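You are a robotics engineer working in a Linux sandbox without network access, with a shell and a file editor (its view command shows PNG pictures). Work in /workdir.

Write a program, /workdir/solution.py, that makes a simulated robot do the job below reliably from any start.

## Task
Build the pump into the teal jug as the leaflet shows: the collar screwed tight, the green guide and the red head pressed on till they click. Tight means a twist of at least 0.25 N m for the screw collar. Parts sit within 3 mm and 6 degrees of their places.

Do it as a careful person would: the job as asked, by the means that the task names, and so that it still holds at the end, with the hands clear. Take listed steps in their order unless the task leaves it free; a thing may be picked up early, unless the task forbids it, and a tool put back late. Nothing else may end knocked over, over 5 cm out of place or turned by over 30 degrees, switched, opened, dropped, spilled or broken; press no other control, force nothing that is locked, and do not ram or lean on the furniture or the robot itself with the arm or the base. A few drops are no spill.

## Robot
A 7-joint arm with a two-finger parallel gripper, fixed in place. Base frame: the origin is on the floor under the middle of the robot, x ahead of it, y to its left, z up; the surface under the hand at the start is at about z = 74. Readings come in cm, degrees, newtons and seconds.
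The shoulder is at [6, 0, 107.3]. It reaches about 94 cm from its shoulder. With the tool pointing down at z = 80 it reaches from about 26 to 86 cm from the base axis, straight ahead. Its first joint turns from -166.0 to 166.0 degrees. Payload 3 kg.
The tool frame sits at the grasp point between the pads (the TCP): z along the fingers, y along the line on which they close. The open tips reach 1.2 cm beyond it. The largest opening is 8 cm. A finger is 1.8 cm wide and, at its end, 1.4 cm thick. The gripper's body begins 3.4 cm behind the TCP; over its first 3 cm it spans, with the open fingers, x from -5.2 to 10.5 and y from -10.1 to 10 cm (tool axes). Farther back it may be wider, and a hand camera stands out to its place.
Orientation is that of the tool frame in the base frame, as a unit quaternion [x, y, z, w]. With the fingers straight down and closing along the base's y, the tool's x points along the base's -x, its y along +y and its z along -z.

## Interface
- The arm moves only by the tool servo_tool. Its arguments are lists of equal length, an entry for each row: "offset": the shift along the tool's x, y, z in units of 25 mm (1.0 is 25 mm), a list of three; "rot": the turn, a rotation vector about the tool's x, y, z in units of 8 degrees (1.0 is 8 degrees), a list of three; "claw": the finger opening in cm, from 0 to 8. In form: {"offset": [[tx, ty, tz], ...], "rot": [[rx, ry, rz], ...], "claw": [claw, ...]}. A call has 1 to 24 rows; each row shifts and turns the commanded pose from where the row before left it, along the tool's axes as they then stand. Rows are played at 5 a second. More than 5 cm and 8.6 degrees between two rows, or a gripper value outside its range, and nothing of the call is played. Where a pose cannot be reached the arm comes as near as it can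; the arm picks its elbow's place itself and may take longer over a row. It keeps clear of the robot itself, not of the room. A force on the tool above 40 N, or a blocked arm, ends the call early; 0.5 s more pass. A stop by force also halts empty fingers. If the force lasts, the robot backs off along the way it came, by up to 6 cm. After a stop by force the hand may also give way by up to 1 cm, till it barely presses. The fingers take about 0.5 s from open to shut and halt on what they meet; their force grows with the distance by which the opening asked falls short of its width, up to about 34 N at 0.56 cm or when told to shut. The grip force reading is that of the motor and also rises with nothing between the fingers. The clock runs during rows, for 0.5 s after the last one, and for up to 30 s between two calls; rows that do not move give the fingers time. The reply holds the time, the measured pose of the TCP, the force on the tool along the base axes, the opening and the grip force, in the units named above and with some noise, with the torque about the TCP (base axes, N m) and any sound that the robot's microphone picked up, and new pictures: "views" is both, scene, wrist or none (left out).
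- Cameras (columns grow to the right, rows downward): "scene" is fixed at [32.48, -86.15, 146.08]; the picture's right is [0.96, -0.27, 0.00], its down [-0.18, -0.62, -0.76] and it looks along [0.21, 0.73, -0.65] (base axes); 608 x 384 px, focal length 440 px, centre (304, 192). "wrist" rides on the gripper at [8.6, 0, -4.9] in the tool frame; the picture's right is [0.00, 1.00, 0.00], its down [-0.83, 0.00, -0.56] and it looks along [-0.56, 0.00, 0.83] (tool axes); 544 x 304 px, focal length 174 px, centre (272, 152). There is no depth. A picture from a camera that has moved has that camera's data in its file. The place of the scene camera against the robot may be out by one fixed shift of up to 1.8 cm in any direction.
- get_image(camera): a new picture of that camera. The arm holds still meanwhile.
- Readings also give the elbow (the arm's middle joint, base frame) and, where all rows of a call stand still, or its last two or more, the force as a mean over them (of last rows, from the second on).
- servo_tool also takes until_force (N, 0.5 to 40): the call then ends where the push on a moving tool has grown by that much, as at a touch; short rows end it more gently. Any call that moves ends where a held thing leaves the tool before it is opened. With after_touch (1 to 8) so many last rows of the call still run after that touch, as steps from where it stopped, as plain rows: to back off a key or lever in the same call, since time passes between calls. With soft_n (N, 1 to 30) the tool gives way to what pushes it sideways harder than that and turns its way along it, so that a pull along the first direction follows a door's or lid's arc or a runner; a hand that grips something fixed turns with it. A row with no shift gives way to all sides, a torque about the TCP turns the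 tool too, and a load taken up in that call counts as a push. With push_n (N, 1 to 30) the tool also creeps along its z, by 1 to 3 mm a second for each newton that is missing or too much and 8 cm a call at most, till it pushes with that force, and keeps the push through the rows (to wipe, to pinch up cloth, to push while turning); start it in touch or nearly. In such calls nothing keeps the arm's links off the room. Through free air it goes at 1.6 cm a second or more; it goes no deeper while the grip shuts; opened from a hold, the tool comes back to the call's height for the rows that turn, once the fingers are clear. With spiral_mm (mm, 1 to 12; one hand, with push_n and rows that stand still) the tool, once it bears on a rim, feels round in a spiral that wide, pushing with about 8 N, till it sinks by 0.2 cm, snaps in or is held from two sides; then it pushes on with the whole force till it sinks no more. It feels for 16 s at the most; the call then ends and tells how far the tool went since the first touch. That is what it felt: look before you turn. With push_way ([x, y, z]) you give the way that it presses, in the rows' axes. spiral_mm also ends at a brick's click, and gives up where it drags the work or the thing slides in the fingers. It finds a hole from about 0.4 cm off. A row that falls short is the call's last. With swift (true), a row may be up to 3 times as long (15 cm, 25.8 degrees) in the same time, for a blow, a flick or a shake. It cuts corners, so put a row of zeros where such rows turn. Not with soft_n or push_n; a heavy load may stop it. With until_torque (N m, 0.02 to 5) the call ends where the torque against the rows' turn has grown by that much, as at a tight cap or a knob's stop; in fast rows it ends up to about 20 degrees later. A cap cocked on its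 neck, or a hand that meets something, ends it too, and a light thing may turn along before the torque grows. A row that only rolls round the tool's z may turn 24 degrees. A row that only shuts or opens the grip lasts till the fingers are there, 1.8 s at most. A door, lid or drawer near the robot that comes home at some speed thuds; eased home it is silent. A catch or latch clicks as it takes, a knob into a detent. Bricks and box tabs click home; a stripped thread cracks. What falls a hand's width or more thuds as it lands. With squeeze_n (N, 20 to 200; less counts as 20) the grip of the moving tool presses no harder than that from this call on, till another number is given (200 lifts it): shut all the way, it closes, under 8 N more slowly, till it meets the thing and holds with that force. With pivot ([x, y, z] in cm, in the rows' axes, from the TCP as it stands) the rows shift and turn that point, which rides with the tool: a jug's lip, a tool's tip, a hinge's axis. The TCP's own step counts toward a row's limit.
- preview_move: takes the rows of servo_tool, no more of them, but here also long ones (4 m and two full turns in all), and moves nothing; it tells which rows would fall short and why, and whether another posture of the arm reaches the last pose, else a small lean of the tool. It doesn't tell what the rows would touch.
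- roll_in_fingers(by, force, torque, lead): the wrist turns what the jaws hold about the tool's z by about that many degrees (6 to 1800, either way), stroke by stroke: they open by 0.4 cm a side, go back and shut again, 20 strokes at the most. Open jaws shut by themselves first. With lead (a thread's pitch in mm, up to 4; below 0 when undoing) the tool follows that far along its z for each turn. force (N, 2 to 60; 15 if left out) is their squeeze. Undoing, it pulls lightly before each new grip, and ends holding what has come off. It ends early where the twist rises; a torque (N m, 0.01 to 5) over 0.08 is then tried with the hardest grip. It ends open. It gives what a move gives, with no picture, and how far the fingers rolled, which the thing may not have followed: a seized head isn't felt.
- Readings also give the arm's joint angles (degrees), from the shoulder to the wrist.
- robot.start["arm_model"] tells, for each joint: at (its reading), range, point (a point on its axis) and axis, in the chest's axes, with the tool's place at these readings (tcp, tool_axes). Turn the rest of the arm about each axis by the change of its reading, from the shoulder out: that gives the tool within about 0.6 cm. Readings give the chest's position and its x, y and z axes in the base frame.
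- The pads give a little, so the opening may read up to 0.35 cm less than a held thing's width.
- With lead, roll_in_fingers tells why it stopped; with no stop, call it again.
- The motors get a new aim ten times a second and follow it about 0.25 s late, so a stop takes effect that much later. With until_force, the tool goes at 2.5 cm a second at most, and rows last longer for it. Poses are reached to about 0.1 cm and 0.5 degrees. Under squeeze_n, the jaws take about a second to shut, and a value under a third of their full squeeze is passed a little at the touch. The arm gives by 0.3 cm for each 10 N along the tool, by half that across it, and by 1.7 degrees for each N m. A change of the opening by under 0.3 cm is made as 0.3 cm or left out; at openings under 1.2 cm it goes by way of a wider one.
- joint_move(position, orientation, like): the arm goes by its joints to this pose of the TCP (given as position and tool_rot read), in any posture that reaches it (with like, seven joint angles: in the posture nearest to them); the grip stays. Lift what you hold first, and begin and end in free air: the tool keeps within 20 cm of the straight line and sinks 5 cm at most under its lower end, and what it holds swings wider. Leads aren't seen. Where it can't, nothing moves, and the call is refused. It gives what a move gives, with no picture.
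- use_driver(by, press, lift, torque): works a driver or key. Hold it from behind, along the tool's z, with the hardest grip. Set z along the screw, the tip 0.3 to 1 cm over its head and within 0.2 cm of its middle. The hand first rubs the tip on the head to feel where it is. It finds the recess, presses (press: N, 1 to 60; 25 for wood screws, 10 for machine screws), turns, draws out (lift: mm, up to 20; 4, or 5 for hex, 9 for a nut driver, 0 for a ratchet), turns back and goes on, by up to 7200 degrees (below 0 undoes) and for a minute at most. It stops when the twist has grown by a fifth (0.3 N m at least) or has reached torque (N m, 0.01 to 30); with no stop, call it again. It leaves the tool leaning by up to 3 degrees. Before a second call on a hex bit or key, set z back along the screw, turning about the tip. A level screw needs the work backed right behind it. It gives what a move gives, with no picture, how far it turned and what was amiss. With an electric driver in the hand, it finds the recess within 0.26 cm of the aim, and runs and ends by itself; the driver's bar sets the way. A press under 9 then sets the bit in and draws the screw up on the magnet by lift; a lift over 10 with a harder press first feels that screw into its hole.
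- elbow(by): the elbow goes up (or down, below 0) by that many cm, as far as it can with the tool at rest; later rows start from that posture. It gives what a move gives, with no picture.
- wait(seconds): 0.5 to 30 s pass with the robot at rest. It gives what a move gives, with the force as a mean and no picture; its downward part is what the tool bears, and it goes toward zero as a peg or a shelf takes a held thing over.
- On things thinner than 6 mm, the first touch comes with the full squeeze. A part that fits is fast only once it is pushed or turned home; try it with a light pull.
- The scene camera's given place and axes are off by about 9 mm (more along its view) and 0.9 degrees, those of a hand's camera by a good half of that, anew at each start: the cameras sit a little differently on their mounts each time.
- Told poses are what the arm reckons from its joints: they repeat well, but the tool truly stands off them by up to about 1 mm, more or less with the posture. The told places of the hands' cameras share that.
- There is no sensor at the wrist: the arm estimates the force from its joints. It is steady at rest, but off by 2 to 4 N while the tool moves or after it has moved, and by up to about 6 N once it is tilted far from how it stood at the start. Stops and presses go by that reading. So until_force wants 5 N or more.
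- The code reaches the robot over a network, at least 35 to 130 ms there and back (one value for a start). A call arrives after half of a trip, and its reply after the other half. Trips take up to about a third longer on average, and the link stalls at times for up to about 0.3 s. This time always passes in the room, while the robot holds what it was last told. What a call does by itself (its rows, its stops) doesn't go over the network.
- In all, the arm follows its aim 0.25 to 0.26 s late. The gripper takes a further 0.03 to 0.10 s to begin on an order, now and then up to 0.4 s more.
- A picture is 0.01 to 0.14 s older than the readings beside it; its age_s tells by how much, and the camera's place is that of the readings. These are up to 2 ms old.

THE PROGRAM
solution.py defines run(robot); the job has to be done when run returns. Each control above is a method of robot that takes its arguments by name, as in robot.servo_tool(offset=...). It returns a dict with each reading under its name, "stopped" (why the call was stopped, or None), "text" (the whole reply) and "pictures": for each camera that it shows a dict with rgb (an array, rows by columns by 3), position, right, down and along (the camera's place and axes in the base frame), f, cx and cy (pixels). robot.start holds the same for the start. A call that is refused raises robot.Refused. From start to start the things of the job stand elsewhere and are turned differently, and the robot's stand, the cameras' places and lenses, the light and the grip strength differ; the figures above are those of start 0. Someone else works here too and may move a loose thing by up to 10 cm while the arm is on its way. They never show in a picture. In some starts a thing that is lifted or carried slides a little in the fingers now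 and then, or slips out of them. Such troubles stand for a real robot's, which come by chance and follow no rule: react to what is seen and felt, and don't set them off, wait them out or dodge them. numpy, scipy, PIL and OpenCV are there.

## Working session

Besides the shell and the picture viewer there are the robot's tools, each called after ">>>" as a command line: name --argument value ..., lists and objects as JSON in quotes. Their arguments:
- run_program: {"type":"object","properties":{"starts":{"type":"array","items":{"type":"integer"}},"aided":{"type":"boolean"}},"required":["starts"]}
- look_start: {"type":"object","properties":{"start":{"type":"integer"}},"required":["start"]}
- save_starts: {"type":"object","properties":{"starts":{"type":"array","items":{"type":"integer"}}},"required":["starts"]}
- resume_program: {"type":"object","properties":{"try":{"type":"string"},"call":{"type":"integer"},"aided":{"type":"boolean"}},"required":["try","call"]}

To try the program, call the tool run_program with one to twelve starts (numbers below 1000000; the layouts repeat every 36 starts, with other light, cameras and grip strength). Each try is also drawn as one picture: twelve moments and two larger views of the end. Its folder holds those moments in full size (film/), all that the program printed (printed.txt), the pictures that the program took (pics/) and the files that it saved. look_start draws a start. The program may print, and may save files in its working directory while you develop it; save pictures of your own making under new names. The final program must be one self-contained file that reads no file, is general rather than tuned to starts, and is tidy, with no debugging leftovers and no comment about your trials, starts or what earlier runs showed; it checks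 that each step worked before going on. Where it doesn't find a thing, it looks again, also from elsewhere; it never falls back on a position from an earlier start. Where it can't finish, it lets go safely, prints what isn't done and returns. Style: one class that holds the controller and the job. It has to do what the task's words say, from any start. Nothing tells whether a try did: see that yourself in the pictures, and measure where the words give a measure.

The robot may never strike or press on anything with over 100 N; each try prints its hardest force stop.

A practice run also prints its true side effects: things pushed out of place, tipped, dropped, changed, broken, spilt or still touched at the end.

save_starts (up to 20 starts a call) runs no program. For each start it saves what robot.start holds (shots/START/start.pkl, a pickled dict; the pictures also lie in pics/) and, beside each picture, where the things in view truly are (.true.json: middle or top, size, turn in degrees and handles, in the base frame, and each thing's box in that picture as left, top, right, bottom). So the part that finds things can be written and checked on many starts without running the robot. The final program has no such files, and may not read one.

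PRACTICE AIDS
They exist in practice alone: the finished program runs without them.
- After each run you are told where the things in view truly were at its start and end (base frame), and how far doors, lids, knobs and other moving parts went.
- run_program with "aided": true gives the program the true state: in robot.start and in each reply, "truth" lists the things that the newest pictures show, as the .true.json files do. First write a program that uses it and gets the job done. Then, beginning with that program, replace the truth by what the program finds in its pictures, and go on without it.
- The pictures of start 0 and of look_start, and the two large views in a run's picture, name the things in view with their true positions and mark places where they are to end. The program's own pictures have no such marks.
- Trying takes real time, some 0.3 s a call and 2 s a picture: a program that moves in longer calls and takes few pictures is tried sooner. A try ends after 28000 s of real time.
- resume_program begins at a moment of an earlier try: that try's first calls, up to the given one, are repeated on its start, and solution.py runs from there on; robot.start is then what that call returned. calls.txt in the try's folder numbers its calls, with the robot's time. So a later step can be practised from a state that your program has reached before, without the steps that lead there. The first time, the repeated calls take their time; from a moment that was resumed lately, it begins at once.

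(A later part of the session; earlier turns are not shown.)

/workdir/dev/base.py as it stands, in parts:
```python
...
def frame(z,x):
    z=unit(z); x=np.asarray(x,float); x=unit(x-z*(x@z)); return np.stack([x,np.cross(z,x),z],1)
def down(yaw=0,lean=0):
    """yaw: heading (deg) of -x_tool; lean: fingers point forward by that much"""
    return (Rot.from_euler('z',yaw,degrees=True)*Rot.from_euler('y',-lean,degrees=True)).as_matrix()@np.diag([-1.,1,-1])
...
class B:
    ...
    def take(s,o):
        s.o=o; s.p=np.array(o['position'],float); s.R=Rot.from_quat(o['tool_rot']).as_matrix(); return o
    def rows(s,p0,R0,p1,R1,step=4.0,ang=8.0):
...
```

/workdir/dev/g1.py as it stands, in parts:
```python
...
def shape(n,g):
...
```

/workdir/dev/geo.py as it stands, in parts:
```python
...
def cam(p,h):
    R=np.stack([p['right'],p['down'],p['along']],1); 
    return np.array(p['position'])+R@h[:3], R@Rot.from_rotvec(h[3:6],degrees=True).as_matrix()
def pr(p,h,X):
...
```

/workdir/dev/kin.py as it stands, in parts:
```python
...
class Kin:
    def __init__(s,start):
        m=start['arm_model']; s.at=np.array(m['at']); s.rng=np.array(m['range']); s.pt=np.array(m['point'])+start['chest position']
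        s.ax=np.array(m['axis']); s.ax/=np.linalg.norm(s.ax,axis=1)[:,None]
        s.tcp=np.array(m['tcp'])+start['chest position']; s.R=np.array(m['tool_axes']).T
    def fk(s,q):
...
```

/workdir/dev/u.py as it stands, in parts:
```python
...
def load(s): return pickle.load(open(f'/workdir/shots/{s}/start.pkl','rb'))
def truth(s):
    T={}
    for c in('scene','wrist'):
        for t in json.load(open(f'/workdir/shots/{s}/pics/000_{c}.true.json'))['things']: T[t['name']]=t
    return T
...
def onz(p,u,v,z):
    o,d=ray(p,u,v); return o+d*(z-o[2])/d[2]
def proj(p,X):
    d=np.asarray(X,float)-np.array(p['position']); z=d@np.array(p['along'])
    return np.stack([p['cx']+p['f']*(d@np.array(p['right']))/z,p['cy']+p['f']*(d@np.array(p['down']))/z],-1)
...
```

View /workdir/dev/m.png

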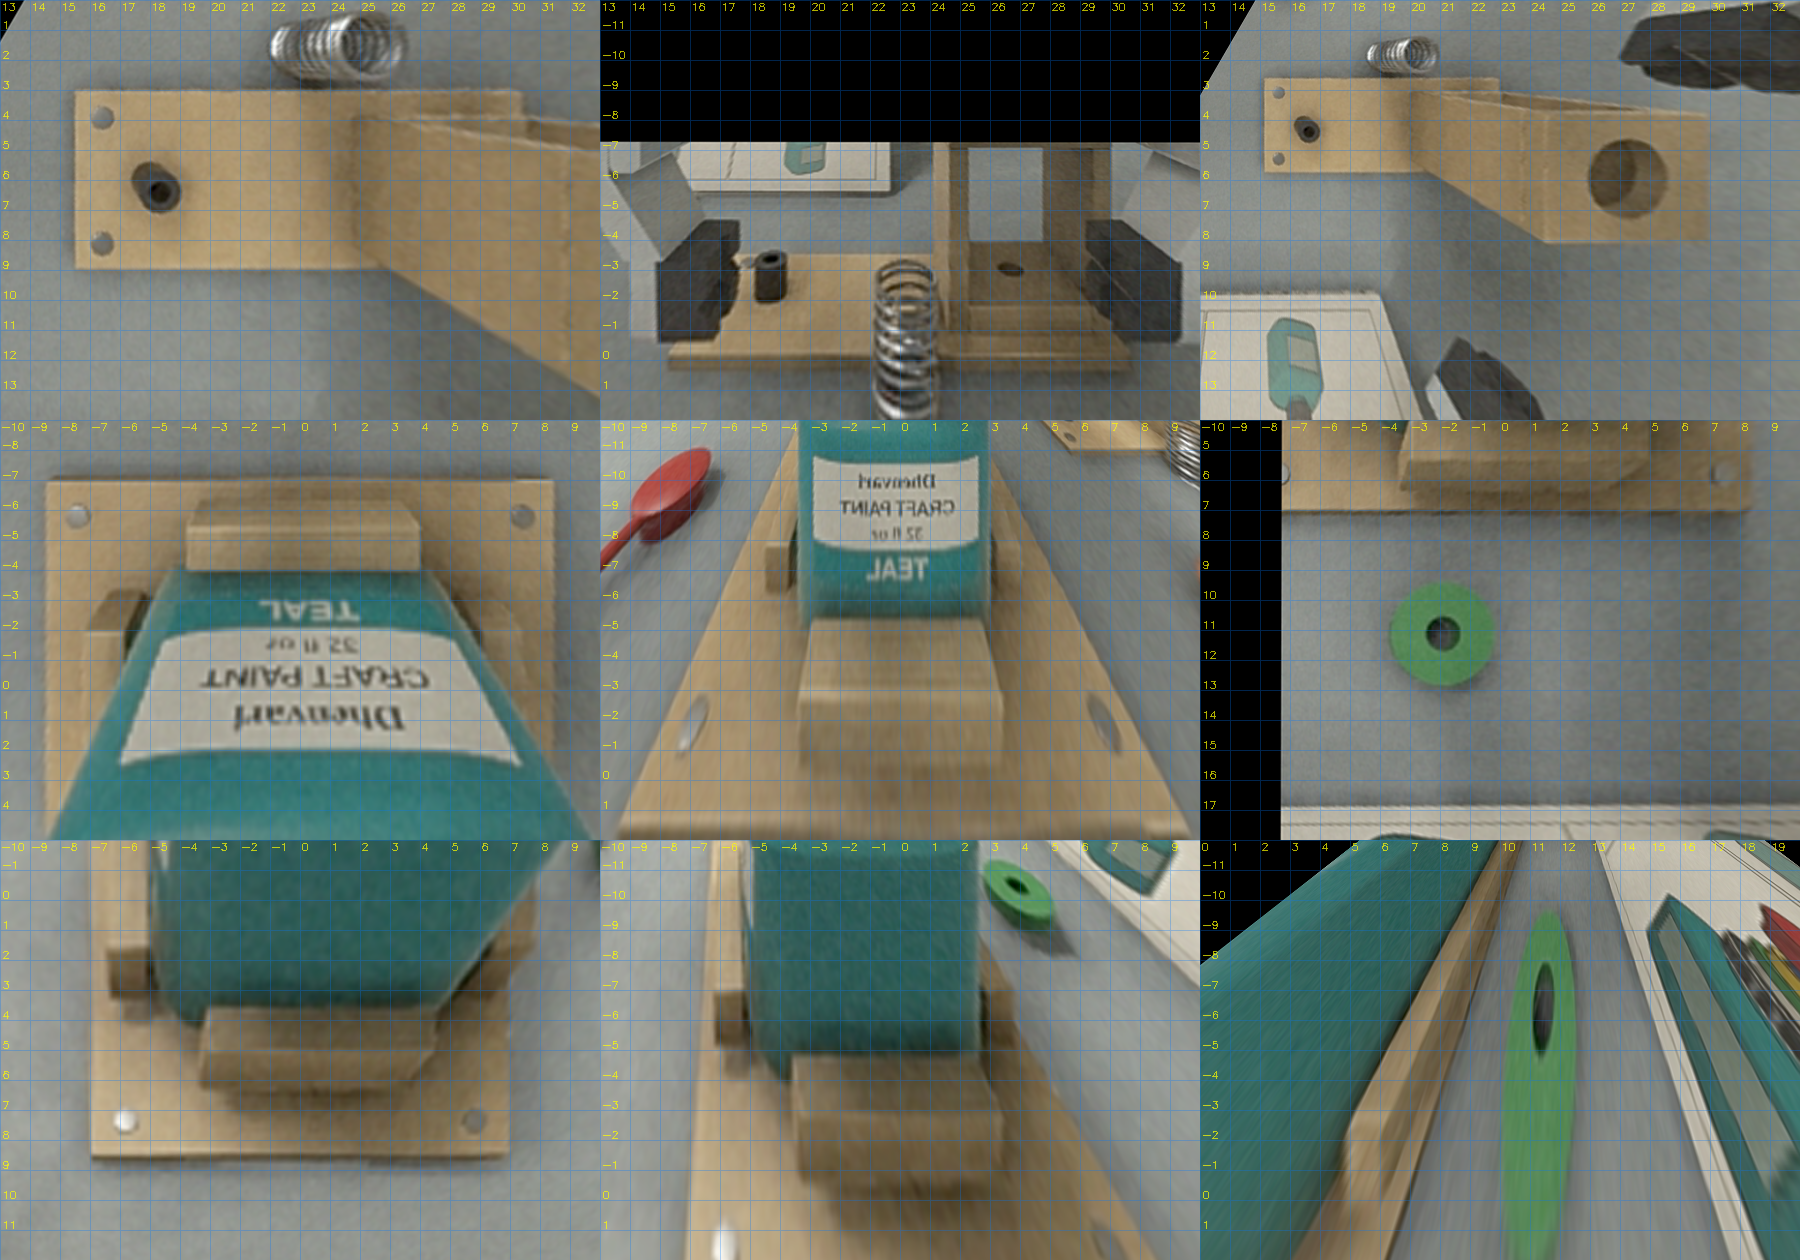

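```bash
cd /workdir/dev; cat > bench.py <<'E'
import numpy as np, cv2
from scipy.optimize import minimize
from u import proj, onz
def grid(*axes):
    return np.stack(np.meshgrid(*axes,indexing='ij'),-1).reshape(-1,len(axes))
L=np.linspace
TEAL=grid(L(-4,4,4),L(-4,4,4),[7.5,10])
WOOD=np.vstack([grid([3.6,6,8.4],L(16.2,23,5),[.6]),grid([4.3,7.7],[24.7,29.6],[2,4.5,7.4]),grid([-6.4,6.4],[-7,-4,4,7],[.6]),grid([-4,0,4],[-7.7,7.7],[.6]),grid([-5.8,5.8],[-2,2],[2.5]),grid([-2,2],[-5.8,5.8],[2.5])])
BARE=np.vstack([grid([-8.5,8.5],L(-8,8,5),[0]),grid(L(-7,7,5),[-10,10],[0]),grid([1.5,10.5],L(16,30,5),[0]),grid([4,8],[14,32],[0])])
def maps(rgb):
    a=cv2.GaussianBlur(rgb.astype(np.float32),(0,0),1.0)
    h,w=a.shape[:2]; c=a[h//4:3*h//4,w//4:3*w//4].reshape(-1,3); c=c[np.ptp(c,axis=1)<.3*c.max(1)]
    g=np.median(c/c.mean(1,keepdims=True),0); R,G,B=np.moveaxis(a/g,-1,0)
    teal=np.clip(((np.minimum(G,1.1*B)-R)/(G+15)-.2)/.2,0,1)*(B<1.25*G)
    s=(R-B)/(R+10)
    wood=np.clip((s-.3)/.12,0,1)*np.clip(((G-B)/(R-B+1e-3)-.25)/.15,0,1)
    return teal.astype(np.float32),wood.astype(np.float32)
def place(P,b):
    c,s=np.cos(b[2]),np.sin(b[2]); return np.stack([b[0]+c*P[:,0]-s*P[:,1],b[1]+s*P[:,0]+c*P[:,1],74+P[:,2]],1)
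def samp(m,uv): return cv2.remap(m,uv[None,:,0].astype('f')-.5,uv[None,:,1].astype('f')-.5,cv2.INTER_LINEAR)[0]
def find(p):
    teal,wood=maps(p['rgb'])
    def score(b): return samp(teal,proj(p,place(TEAL,b))).mean()+samp(wood,proj(p,place(WOOD,b))).mean()*2-samp(wood,proj(p,place(BARE,b))).mean()
    n,lab,st,cen=cv2.connectedComponentsWithStats((teal>.5).astype('uint8'))
    best=[]
    for i in np.argsort(-st[1:,4])[:3]+1:
        c=onz(p,*cen[i],81.5)
        C=[(score((c[0]+dx,c[1]+dy,a)),(c[0]+dx,c[1]+dy,a)) for a in np.radians(np.arange(-180,180,5)) for dx in(-1.5,0,1.5) for dy in(-1.5,0,1.5)]
        b=np.array(max(C)[1]); r=minimize(lambda b:-score(b),b,method='Nelder-Mead',options=dict(initial_simplex=b+np.vstack([np.zeros(3),np.diag([1,1,.05])])))
        best.append((-r.fun,r.x))
    best.sort(key=lambda t:-t[0]); return best
if __name__=='__main__':
    from u import *
    import pickle
    out={}
    for s in range(36):
        d=load(s); b=find(d['pictures']['scene']); j=truth(s).get('teal quart jug')
        print(s,'%.2f %.2f'%(b[0][0],b[1][0]),b[0][1][:2].round(1),np.degrees(b[0][1][2]).round(1),j and (j['centre'],j['yaw']+90))
        out[s]=b[0][1]
    pickle.dump(out,open('bench0.pkl','wb'))
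    import collections; A=collections.defaultdict(list)
    for s,b in out.items():
        for n,t in truth(s).items():
            c=np.array(t['centre'][:2])-b[:2]; A[n].append([c@[np.cos(b[2]),np.sin(b[2])],c@[-np.sin(b[2]),np.cos(b[2])]])
    for n,a in A.items(): print(n,np.min(a,0).round(),np.max(a,0).round())
E
time python3 bench.py
```

```text
0 2.15 0.93 [ 65.8 -13.4] -0.5 None
1 2.03 0.54 [44.4 54.8] 44.8 None
2 1.91 0.74 [45.3 52.2] 46.3 ([43.7, 50.8, 81.0], 45.0)
3 2.25 0.87 [59.9  6.2] 0.9 None
4 2.09 0.75 [72.9  3.6] -0.6 None
5 2.25 0.77 [ 62.7 -24.3] -0.4 None
6 2.19 0.37 [63.6 32.5] 1.4 ([61.8, 35.0, 81.0], 0.0)
7 2.26 0.56 [53.8 45.8] 45.2 None
8 2.22 0.38 [58.3 57.3] 45.9 ([54.3, 54.3, 81.0], 45.0)
9 2.22 0.63 [60.6 -1.1] 0.6 ([61.8, 0.0, 81.0], 0.0)
10 2.07 0.78 [62.7 11.1] 0.8 ([61.8, 10.0, 81.0], 0.0)
11 2.16 0.70 [65.6  4.1] -0.7 ([66.8, 5.0, 81.0], 0.0)
12 2.16 0.81 [62.3 40.9] 45.0 None
13 2.12 0.83 [35.8 61.2] 46.1 None
14 2.19 0.73 [63.  49.7] 46.1 ([61.4, 47.2, 81.0], 45.0)
15 2.10 0.68 [36. 58.] 45.9 ([36.6, 57.8, 81.0], 45.0)
16 2.14 0.76 [41.  54.8] 45.4 None
17 2.38 0.76 [77.8  0.5] -0.5 None
18 2.31 0.74 [48.7 56.4] 44.8 None
19 2.26 0.82 [68.4  0.4] -0.6 ([66.8, 0.0, 81.0], 0.0)
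20 2.15 0.83 [73.1  9.9] 0.7 None
21 2.03 0.84 [66.5 15. ] 0.2 None
22 2.22 0.79 [57.4 50.9] 44.2 None
23 2.06 0.37 [ 30.6 -56.7] -89.5 None
24 2.20 0.83 [54.9 45.6] 45.1 None
25 2.17 0.63 [78.8 28.1] 44.2 None
26 2.13 0.79 [62.6 13.9] 0.2 ([61.8, 15.0, 81.0], 0.0)
27 2.18 0.78 [45.8 49.1] 44.3 ([47.2, 47.2, 81.0], 45.0)
28 1.91 0.80 [42.6 54.2] 50.7 None
29 2.31 0.84 [64.9  3.5] -0.2 ([61.8, 0.0, 81.0], 0.0)
30 2.23 0.46 [43.7 49.9] 44.8 None
31 1.97 0.87 [47.1 54.3] 44.3 None
32 2.33 0.79 [62.2  4. ] 1.1 ([61.8, 5.0, 81.0], 0.0)
33 2.04 0.80 [ 72.5 -22.5] 1.4 None
34 1.95 0.75 [60.4 16.9] 0.9 ([61.8, 15.0, 81.0], 0.0)
35 1.99 0.75 [42.  58.8] 45.5 ([43.7, 57.8, 81.0], 45.0)
neck seal [-25. -17.] [14. 40.]
pump barrel [-23.  -3.] [19. 43.]
pump spring [-22.  -8.] [18. 40.]
pump piston [-24.  -3.] [15. 40.]
dose ring [-20. -30.] [14. 12.]
screw collar [-29. -36.] [15. 17.]
stem guide [-18. -38.] [14. -3.]
pump head [-26. -35.] [14.  8.]
valve ball [-19. -17.] [13. 33.]
teal quart jug [-5. -4.] [1. 3.]
real	0m9.021s
user	0m8.949s
sys	0m0.216s
```

```bash
mkdir -p /workdir/src; cd /workdir/src; cat > a_head.py <<'E'
"""Builds the paint pump into the teal jug, in the order that the leaflet shows.

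Lengths are in cm, angles in degrees and forces in N.  A pose is a pair
(position, axes).  The bench frame has its origin on the table under the jug's
neck, x towards the leaflet and y to the left.
"""
from types import SimpleNamespace

import cv2
import numpy as np
from scipy.optimize import minimize
from scipy.spatial.transform import Rotation

UP = np.array([0.0, 0.0, 1.0])
EYE = np.eye(3)
TABLE_Z = 74.0
CAMERA_IN_TOOL = np.array([8.6, 0.0, -4.9])

# Fixtures as boxes in the bench frame: x from, x to, y from, y to, height.
PLATES = [(-7, 7, -8.5, 8.5, 0.6), (3, 9, 15.5, 30.5, 0.6)]
BLOCKS = [(-6.2, 6.2, -3.4, 3.4, 3.0), (-3.4, 3.4, -6.2, 6.2, 3.0),
          (3.8, 8.2, 24.3, 30, 7.8), (5.3, 6.7, 17.2, 18.6, 2.4)]
SCREWS = [(x, y) for x in (-5.9, 5.9) for y in (-7.4, 7.4)] + [(3.9, 16.4), (8.1, 16.4)]
JUG_HALF, JUG_CORNER, JUG_SHOULDER, NECK_TOP = 5.0, 2.0, 11.6, 13.4
LEAFLET_FOOT, LEAFLET_SIDES, LEAFLET_TOP = 17.5, (-19.2, 23.2), (30.3, 27.2)
WALL_X = 37.0


def unit(v):
    return v / np.linalg.norm(v, axis=-1, keepdims=True)


def grid(*axes):
    return np.stack(np.meshgrid(*axes, indexing="ij"), -1).reshape(-1, len(axes)).astype(float)


def wrap(angle):
    return (angle + 180) % 360 - 180


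def turn(axis, angle):
    """Rotation matrix (or matrices) about an axis."""
    return Rotation.from_rotvec(np.multiply.outer(angle, axis), degrees=True).as_matrix()


def turn_between(a, b):
    """Rotation vector that carries the axes a onto the axes b."""
    return Rotation.from_matrix(b @ np.swapaxes(a, -1, -2)).as_rotvec(degrees=True)


def heading_of(v):
    return np.degrees(np.arctan2(v[..., 1], v[..., 0]))


def tool_axes(heading, pitch=0.0, roll=0.0):
    """Fingers down, the camera looking along `heading`; `pitch` swings the fingers that way."""
    return turn(UP, heading) @ turn(-EYE[1], pitch) @ turn(EYE[0], roll) @ np.diag([-1.0, 1, -1])


def box_distance(offsets, half):
    """Signed distance of points from a box with the given half sizes."""
    d = np.abs(offsets) - half
    return np.linalg.norm(np.maximum(d, 0), axis=-1) + np.minimum(d.max(-1), 0)


def project(camera, points):
    """Pixel (column, row) and depth of points."""
    q = (points - camera.position) @ camera.axes
    return q[..., :2] / np.maximum(q[..., 2:], 0.1) * camera.f + camera.centre, q[..., 2]


def cast(camera, pixel, z):
    """Point at height z that a pixel shows."""
    ray = camera.axes @ np.append((pixel - camera.centre) / camera.f, 1)
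    return camera.position + ray * (z - camera.position[2]) / ray[2]


def sample(image, pixels):
    """Bilinear values of an image at pixels of any array shape."""
    flat = pixels.reshape(-1, 2).astype(np.float32)
    rows = np.resize(flat, (len(flat) // 1000 + 1, 1000, 2))
    values = cv2.remap(image, rows, None, cv2.INTER_LINEAR, borderMode=cv2.BORDER_REPLICATE)
    return values.reshape((-1,) + image.shape[2:])[:len(flat)].reshape(pixels.shape[:-1] + image.shape[2:])


def finger_balls(opening):
    """The two fingers as balls (x, y, z, radius) in the tool frame."""
    balls = [(x, y, z, 0.2) for x in (-0.7, 0, 0.7) for y in (0.2, 1.2) for z in (1.0, 0.3, -0.4)]
    balls += [(x, y, z, 0.5) for x in (-0.55, 0.55) for y, z in ((1.4, -1.2), (2.0, -2.1), (2.1, -3), (1.5, -2.8))]
    balls = np.array(balls) + [0, opening / 2, 0, 0]
    return np.vstack([balls, balls * [1, -1, 1, 1]])


def hand_balls():
    """The gripper's body, the camera and the last link as balls in the tool frame."""
    span = np.linspace(-9.2, 9.2, 17)
    return np.vstack([
        grid([-1.1, 1.1], span, [-4.3], [0.9]), grid([-1.4, 1.4], span[::2], [-5.8], [1.0]),
        grid([-1.5, 1.5], np.linspace(-8.7, 8.7, 9), [-7.6, -9.6], [1.5]),
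        grid([-4.7, -3.5], [-1.2, 0, 1.2], [-4.8, -6.2, -7.7], [0.6]),
        grid([9.15], [-0.6, 0.6], [-6.4], [1.7]), [(4, 0, -8.8, 0.9), (5.4, 0, -8.2, 0.9), (6.8, 0, -7.7, 0.9)],
        grid([-1.6, 1.6], [-7], [-12.6], [2.1]), [(0, 6, -12, 1.8), (0, 8.5, -11.5, 1.8)],
        grid([0], [0], [-14.5, -17.5, -21, -24.5], [4.9])])


HAND = hand_balls()
E
cat > c_arm.py <<'E'


class PumpBuilder:
    """Controller and job."""

    def __init__(self, robot):
        self.robot = robot
        self.model = {key: np.array(value, float) for key, value in robot.start["arm_model"].items()}
        self.chest = np.array(robot.start["chest position"])
        self.shoulder = self.chest + self.model["point"][0]
        self.read(robot.start)
        self.aim = self.pose
        self.claw = self.opening
        self.mount = np.zeros(6)
        self.bench = None
        self.parts = {}
        self.stack = []
        self.held = None

    # ---------------------------------------------------------------- arm model

    def chain(self, joints):
        """Tool positions, tool axes, joint points and joint axes for rows of joint angles."""
        m = self.model
        axes, shift = np.tile(EYE, (len(joints), 1, 1)), np.tile(self.chest, (len(joints), 1))
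        points, directions = [], []
        for i in range(7):
            points.append(axes @ m["point"][i] + shift)
            directions.append(axes @ m["axis"][i])
            axes = axes @ turn(unit(m["axis"][i]), joints[:, i] - m["at"][i])
            shift = points[-1] - axes @ m["point"][i]
        return axes @ m["tcp"] + shift, axes @ m["tool_axes"].T, np.stack(points, 1), np.stack(directions, 1)

    def solve(self, positions, axes, seeds=None):
        """Elbow-up joint angles for tool poses, and which of the poses they reach."""
        low, high = self.model["range"].T + [[6], [-6]]
        low[3] = 33
        if seeds is None:
            bearing = heading_of(positions - self.shoulder)
            lean = np.degrees(np.arcsin((axes[:, :, 2] * turn(UP, bearing)[:, :, 0]).sum(1).clip(-1, 1)))
            seeds = np.tile([0.0, 35, 0, 95, 0, 50, 0], (len(positions), 1))
            seeds[:, 0], seeds[:, 5] = bearing, 50 - lean
            seeds[:, 6] = wrap(bearing + 135 - heading_of(axes[:, :, 1])) - 45
        joints = np.clip(seeds, low, high)
        for step in range(30):
            at, now, points, directions = self.chain(joints)
            error = np.hstack([(positions - at) / 30, np.radians(turn_between(now, axes))])
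            jacobian = np.concatenate([np.cross(directions, at[:, None] - points) / 30, directions], 2)
            free = ((joints > low) & (joints < high)) | (step % 5 == 0)
            jacobian *= free[..., None]
            ease = -np.radians(joints) * [0, 0, 0.3, 0, 0.1, 0, 0] * free * (step < 22)
            error -= np.einsum("nj,njk->nk", ease, jacobian)
            normal = np.swapaxes(jacobian, 1, 2) @ jacobian + 1e-3 * np.eye(6)
            change = ease + (jacobian @ np.linalg.solve(normal, error[..., None]))[..., 0]
            change *= np.minimum(1, 0.4 / (np.abs(change).max(1, keepdims=True) + 1e-9))
            joints = np.clip(joints + np.degrees(change), low, high)
        at, now = self.chain(joints)[:2]
        missed = np.linalg.norm(at - positions, axis=1) + np.linalg.norm(turn_between(now, axes), axis=1) / 4
        return joints, (missed < 0.08) & (np.abs(joints[:, 2]) < 50) & (np.abs(joints[:, 4]) < 100)

    # ---------------------------------------------------------------- free space

    def to_bench(self, points):
        return (points - self.bench[0]) @ self.bench[1]

    def from_bench(self, points):
        return np.asarray(points, float) @ self.bench[1].T + self.bench[0]

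    def fixture_distance(self, points):
        """Distance of points from the jug with its pump, the holders, the leaflet and the wall."""
        p = self.to_bench(points)
        x, y, z = np.moveaxis(p, -1, 0)
        boxes = [box_distance(p - [(x0 + x1) / 2, (y0 + y1) / 2, 0], [(x1 - x0) / 2, (y1 - y0) / 2, top])
                 for x0, x1, y0, y1, top in PLATES + BLOCKS]
        jug = box_distance(p, np.array([JUG_HALF, JUG_HALF, JUG_SHOULDER]) - JUG_CORNER) - JUG_CORNER
        tiers = [box_distance(np.stack([np.hypot(x, y), z], -1), tier) for tier in [(2.0, NECK_TOP)] + self.stack]
        slope = unit(np.array([LEAFLET_TOP[1], LEAFLET_TOP[0] - LEAFLET_FOOT]))
        leaflet = np.max([(LEAFLET_FOOT - x) * slope[0] + z * slope[1], z - LEAFLET_TOP[1],
                          LEAFLET_SIDES[0] - y, y - LEAFLET_SIDES[1]], 0)
        return np.min(boxes + tiers + [jug, leaflet, WALL_X - x], 0)

    def distance(self, points, skip=None):
        """Distance of points from the fixtures and from the loose parts."""
        nearest = self.fixture_distance(points)
        for name, pose in self.parts.items():
            if name != skip:
                nearest = np.minimum(nearest, part_distance(name, pose, points))
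        return nearest

    def clearance(self, balls, positions, axes, skip=None):
        """Least gap between balls that ride on the tool and all but the table, for each pose."""
        centres = positions[:, None] + balls[:, :3] @ np.swapaxes(axes, 1, 2)
        return (self.distance(centres, skip) - balls[:, 3]).min(1)

    def height(self, balls, positions, axes):
        """Least height over the table of balls that ride on the tool, for each pose."""
        return (axes[:, 2] @ balls[:, :3].T - balls[:, 3]).min(1) + positions[:, 2] - self.bench[0][2]

    def arm_clearance(self, joints):
        """Least gap between the forearm or wrist and the things on the table."""
        points, directions = self.chain(joints)[2:]
        elbow, wrist, across = points[:, 3], points[:, 5], directions[:, 5]
        centres = [wrist + (elbow - wrist) * t for t in (0, 0.5, 0.75, 1)]
        centres += [wrist + (elbow - wrist) * t + across * side for t in (0, 0.25) for side in (-7, 7)]
        centres = np.stack(centres, 1)
        gaps = np.minimum(self.distance(centres), centres[..., 2] - TABLE_Z)
        return (gaps - [6.2, 6.5, 6.5, 7, 6, 6, 5, 5]).min(1)

    def tool_balls(self):
        """The hand as it is now, with what it holds."""
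        balls = [HAND, finger_balls(self.opening)]
        if self.held:
            balls.append(part_balls(self.held.name, self.held.pose))
        return np.vstack(balls)

    def first_reachable(self, positions, axes, costs):
        """Index and joint angles of the cheapest pose that the arm can take without touching anything."""
        order = np.argsort(costs)[:np.isfinite(costs).sum()]
        for start in range(0, len(order), 120):
            batch = order[start:start + 120]
            joints, reached = self.solve(positions[batch], axes[batch])
            good = np.flatnonzero(reached & (self.arm_clearance(joints) > 0.5))
            if len(good):
                return batch[good[0]], joints[good[0]]
        return None, None

    # ---------------------------------------------------------------- motion

    def read(self, reply):
        self.reply = reply
        self.pose = (np.array(reply["position"], float), Rotation.from_quat(reply["tool_rot"]).as_matrix())
        self.joints = np.array(reply["joint angles"], float)
        self.opening = reply["opening"]
        return reply

    def move(self, position=None, axes=None, claw=None, step=3.5, rest=0, **options):
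        """Straight move of the tool in rows of `step`; tells whether it ran to its end."""
        position = self.aim[0] if position is None else np.array(position, float)
        axes = self.aim[1] if axes is None else axes
        self.claw = self.claw if claw is None else float(np.clip(claw, 0, 8))
        shift, spin = position - self.aim[0], turn_between(self.aim[1], axes)
        count = int(max(1, np.ceil(np.linalg.norm(shift) / step), np.ceil(np.linalg.norm(spin) / 8)))
        frames = turn(spin, np.arange(count) / count) @ self.aim[1]
        offsets = (shift / count / 2.5 @ frames).tolist() + [[0, 0, 0]] * rest
        turns = (spin / count / 8 @ frames).tolist() + [[0, 0, 0]] * rest
        for first in range(0, len(offsets), 24):
            rows = slice(first, first + 24)
            self.read(self.robot.servo_tool(offset=offsets[rows], rot=turns[rows], views="none",
                                            claw=[self.claw] * len(offsets[rows]), **options))
            if self.reply["stopped"]:
                break
        arrived = not self.reply["stopped"] and np.linalg.norm(self.pose[0] - position) < 0.35
        self.aim = (position, axes) if arrived else self.pose
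        return arrived

    def swing(self, goal):
        """Joint move to the given angles, split up where the arm refuses it in one."""
        for pieces in (1, 3, 8):
            try:
                for joints in np.linspace(self.joints, goal, pieces + 1)[1:]:
                    position, axes = (value[0] for value in self.chain(joints[None])[:2])
                    self.read(self.robot.joint_move(position=position.tolist(), like=joints.tolist(),
                                                    orientation=Rotation.from_matrix(axes).as_quat().tolist()))
                    self.aim = self.pose
                return
            except self.robot.Refused:
                continue
        raise RuntimeError("the arm refuses to move")

    def way_is_free(self, start, goal):
        """Whether the joint move between two postures keeps well away from everything."""
        joints = np.linspace(start, goal, int(np.abs(goal - start).max() / 3) + 6)
        positions, axes = self.chain(joints)[:2]
        balls = self.tool_balls()
        gaps = np.min([self.clearance(balls, positions, axes), self.height(balls, positions, axes),
                       self.arm_clearance(joints) + 1], 0)
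        return gaps.min() > 2.0

    def above(self, pose, z, seed):
        """Position and posture at height z over a pose, drawn in where the reach requires it."""
        inward = unit((self.shoulder - pose[0]) * [1, 1, 0])
        positions = np.append(pose[0][:2], max(z, pose[0][2])) + np.outer([0, 1, 2, 4, 7, -2, -4, -7], inward)
        count = len(positions)
        joints, reached = self.solve(positions, np.tile(pose[1], (count, 1, 1)), np.tile(seed, (count, 1)))
        return positions[reached.argmax()], joints[reached.argmax()]

    def travel(self, pose, joints):
        """Brings the tool to a pose: straight up, over everything by the joints, and straight down."""
        for z in (0, 84, 90, 96, 102, 108, 114):
            (leave, start), (_, goal) = self.above(self.pose, z, self.joints), self.above(pose, z, joints)
            if self.way_is_free(start, goal):
                break
        if np.linalg.norm(leave - self.pose[0]) > 0.2:
            self.move(leave)
        self.swing(goal)
        if np.linalg.norm(pose[0] - self.pose[0]) > 0.2:
            return self.move(*pose)
        return True
E
cat > d_survey0.py <<'E'

    # ---------------------------------------------------------------- cameras

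    def picture(self, data):
        """A picture with the camera's told place and the tool's pose."""
        axes = np.stack([data["right"], data["down"], data["along"]], 1)
        return SimpleNamespace(rgb=np.asarray(data["rgb"], np.float32), position=np.array(data["position"], float),
                               axes=Rotation.from_matrix(axes).as_matrix(), f=data["f"],
                               centre=np.array([data["cx"], data["cy"]]) - 0.5, tool=self.pose, opening=self.opening)

    def snap(self, camera="wrist"):
        reply = self.robot.get_image(camera=camera)
        if "position" in reply:
            self.read(reply)
        return self.picture(reply["pictures"][camera])

    def view(self, target, distance, heading, slant=0.0):
        """Takes a picture of a point from about that distance, heading and slant; None if there is no way to."""
        options = grid(heading + np.arange(-165, 181, 15), np.arange(-20, 56, 8), [distance, distance + 5])
        axes = tool_axes(options[:, 0], options[:, 1] - 26)
        rays = axes @ unit(np.array([-0.44, 0, 0.9]))
        positions = target - rays * options[:, 2:] - axes @ CAMERA_IN_TOOL
        balls = self.tool_balls()
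        gaps = np.minimum(self.clearance(balls, positions, axes), self.height(balls, positions, axes))
        sight = target - rays[:, None] * np.arange(1.5, distance, 1.0)[:, None]
        free = (gaps > 2.2) & (self.fixture_distance(sight).min(1) > 0.3)
        costs = np.abs(options[:, 0] - heading) / 2 + np.abs(options[:, 1] - slant) + 4 * (options[:, 2] - distance)
        index, joints = self.first_reachable(positions, axes, np.where(free, costs, np.inf))
        if index is None:
            return None
        self.travel((positions[index], axes[index]), joints)
        self.move(rest=1)
        return self.snap()
E
cat > ../dev/rec.py <<'E'
import pickle, time, numpy as np
class Rec:
    """records calls and replies"""
    def __init__(s,robot): s._r=robot; s.start=robot.start; s.Refused=robot.Refused; s.log=[]; s.t0=time.time(); s.n=0
    def __getattr__(s,name):
        f=getattr(s._r,name)
        def call(**kw):
            s.n+=1
            try: o=f(**kw)
            except s.Refused as e: s.log.append((name,kw,e.args[0] if e.args else '')); print('  REFUSED',name,e); raise
            s.log.append((name,kw,o)); return o
        return call
    def save(s): pickle.dump((dict(s.start),s.log),open('log.pkl','wb')); print('real %.0f s'%(time.time()-s.t0))
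E
cd ..; cat src/a_head.py src/c_arm.py src/d_survey0.py > dev/pump.py; cat > solution.py <<'E'
import sys
sys.path.insert(0,'/workdir/dev')
from pump import *
from rec import Rec
import bench
np.set_printoptions(precision=2,suppress=True)
def run(robot):
    r=Rec(robot); b=PumpBuilder(r)
    try:
        x=bench.find(robot.start['pictures']['scene'])[0][1]; h=np.degrees(x[2])
        b.bench=(np.array([x[0],x[1],74.]),turn(UP,h))
        p=b.view(b.from_bench([-5,8,12]),24,h+0,20)
        d=r.log[-1][2]['pictures']['wrist']; s,x=bench.find(d)[0]; h=np.degrees(x[2]); print(s,x,list(r.log[-1][2]))
        b.bench=(np.array([x[0],x[1],74.]),turn(UP,h))
        for (u,v),hd in (((-16,-25),0),((-14,0),0),((-16,28),0),((0,36),90),((12,20),180),((12,0),180),((6,-24),180),((0,-12),90)):
            p=b.view(b.from_bench([u,v,1]),25,h+hd,5)
            print((u,v),hd,b.to_bench(b.pose[0]),'%.0f'%wrap(heading_of(b.pose[1][:,1])-90-h),'%.0f'%np.degrees(np.arccos(-b.pose[1][2,2])),b.joints,b.reply['t'])
        b.snap('scene')
    finally: r.save()
E
```

```text
(no output)
```

>>> run_program --starts '[3]' --aided true

```text
start 3: the program ran to its end; ended at 39 s after 28 calls; force stops 0; side effects: none; picture: runs/008_start3/film.png
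truly, at the start (base frame, cm): neck seal middle [58.2, 31.1, 74.7], turned 8.0 degrees; pump barrel middle [42.1, 10.7, 75.3], turned 93.0 degrees; valve ball middle [55.2, -2.1, 75.2], turned -123.0 degrees; pump spring middle [55.1, 22.7, 76.0], turned -77.0 degrees; pump piston middle [58.7, 36.2, 77.5], turned -4.0 degrees; dose ring middle [65.4, -22.0, 74.6], turned -39.0 degrees; screw collar middle [74.6, -5.2, 75.0], turned -54.0 degrees; stem guide middle [45.2, -13.3, 74.8], turned 22.0 degrees; pump head middle [70.3, -29.0, 75.2], turned 40.0 degrees
truly, at the end (base frame, cm): neck seal middle [58.2, 31.1, 74.7], turned 8.0 degrees; pump barrel middle [42.1, 10.7, 75.3], turned 93.0 degrees; valve ball middle [55.2, -2.1, 75.2], turned -123.0 degrees; pump spring middle [55.1, 22.7, 76.0], turned -77.0 degrees; pump piston middle [58.7, 36.2, 77.5], turned -4.0 degrees; dose ring middle [65.4, -22.0, 74.6], turned -39.0 degrees; screw collar middle [74.6, -5.2, 75.0], turned -54.0 degrees; stem guide middle [45.2, -13.3, 74.8], turned 22.0 degrees; pump head middle [70.3, -29.0, 75.2], turned 40.0 degrees; teal quart jug middle [61.8, 5.0, 81.0], turned -90.0 degrees; pump leaflet middle [91.2, 9.7, 87.3], turned -87.0 degrees
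2.194983720779419 [61.24  5.09  0.01] ['stopped', 'text', 'taken', 'truth', 'pictures']
(-16, -25) 0 [-11.68 -25.01  18.19] 0 22 [-19.8  11.9  -1.9 124.3  -8.9  64.6 -17.2] 9.5
(-14, 0) 0 [-9.63  0.01 18.17] -0 22 [  4.9   9.2   0.8 127.9   1.9  64.7   3.9] 13.7
(-16, 28) 0 [-11.61  27.94  18.19] 0 22 [ 31.2  20.2   2.6 112.2  11.7  66.9  26.6] 18.0
(0, 36) 90 [ 0.01 40.42 18.16] 90 22 [ 44.6  49.5  -1.1  64.  -15.1  82.2 -42.5] 21.6
(12, 20) 180 [ 7.64 19.96 18.15] 180 22 [  27.4   25.3   -5.7  113.9  -16.4   21.2 -143.6] 26.1
(12, 0) 180 [ 7.61 -0.07 18.19] -180 22 [   6.2   19.    -1.7  125.2   -3.4   14.2 -172.9] 30.3
(6, -24) 180 [  1.63 -24.01  18.17] 180 22 [ -46.3   17.2   27.2  130.5    1.3   13.8 -203.4] 33.8
(0, -12) 90 [-0.06 -7.63 18.12] 90 22 [  4.6  13.9  -2.4 124.7 -30.6  46.3 -66.2] 39.0
real 28 s
```

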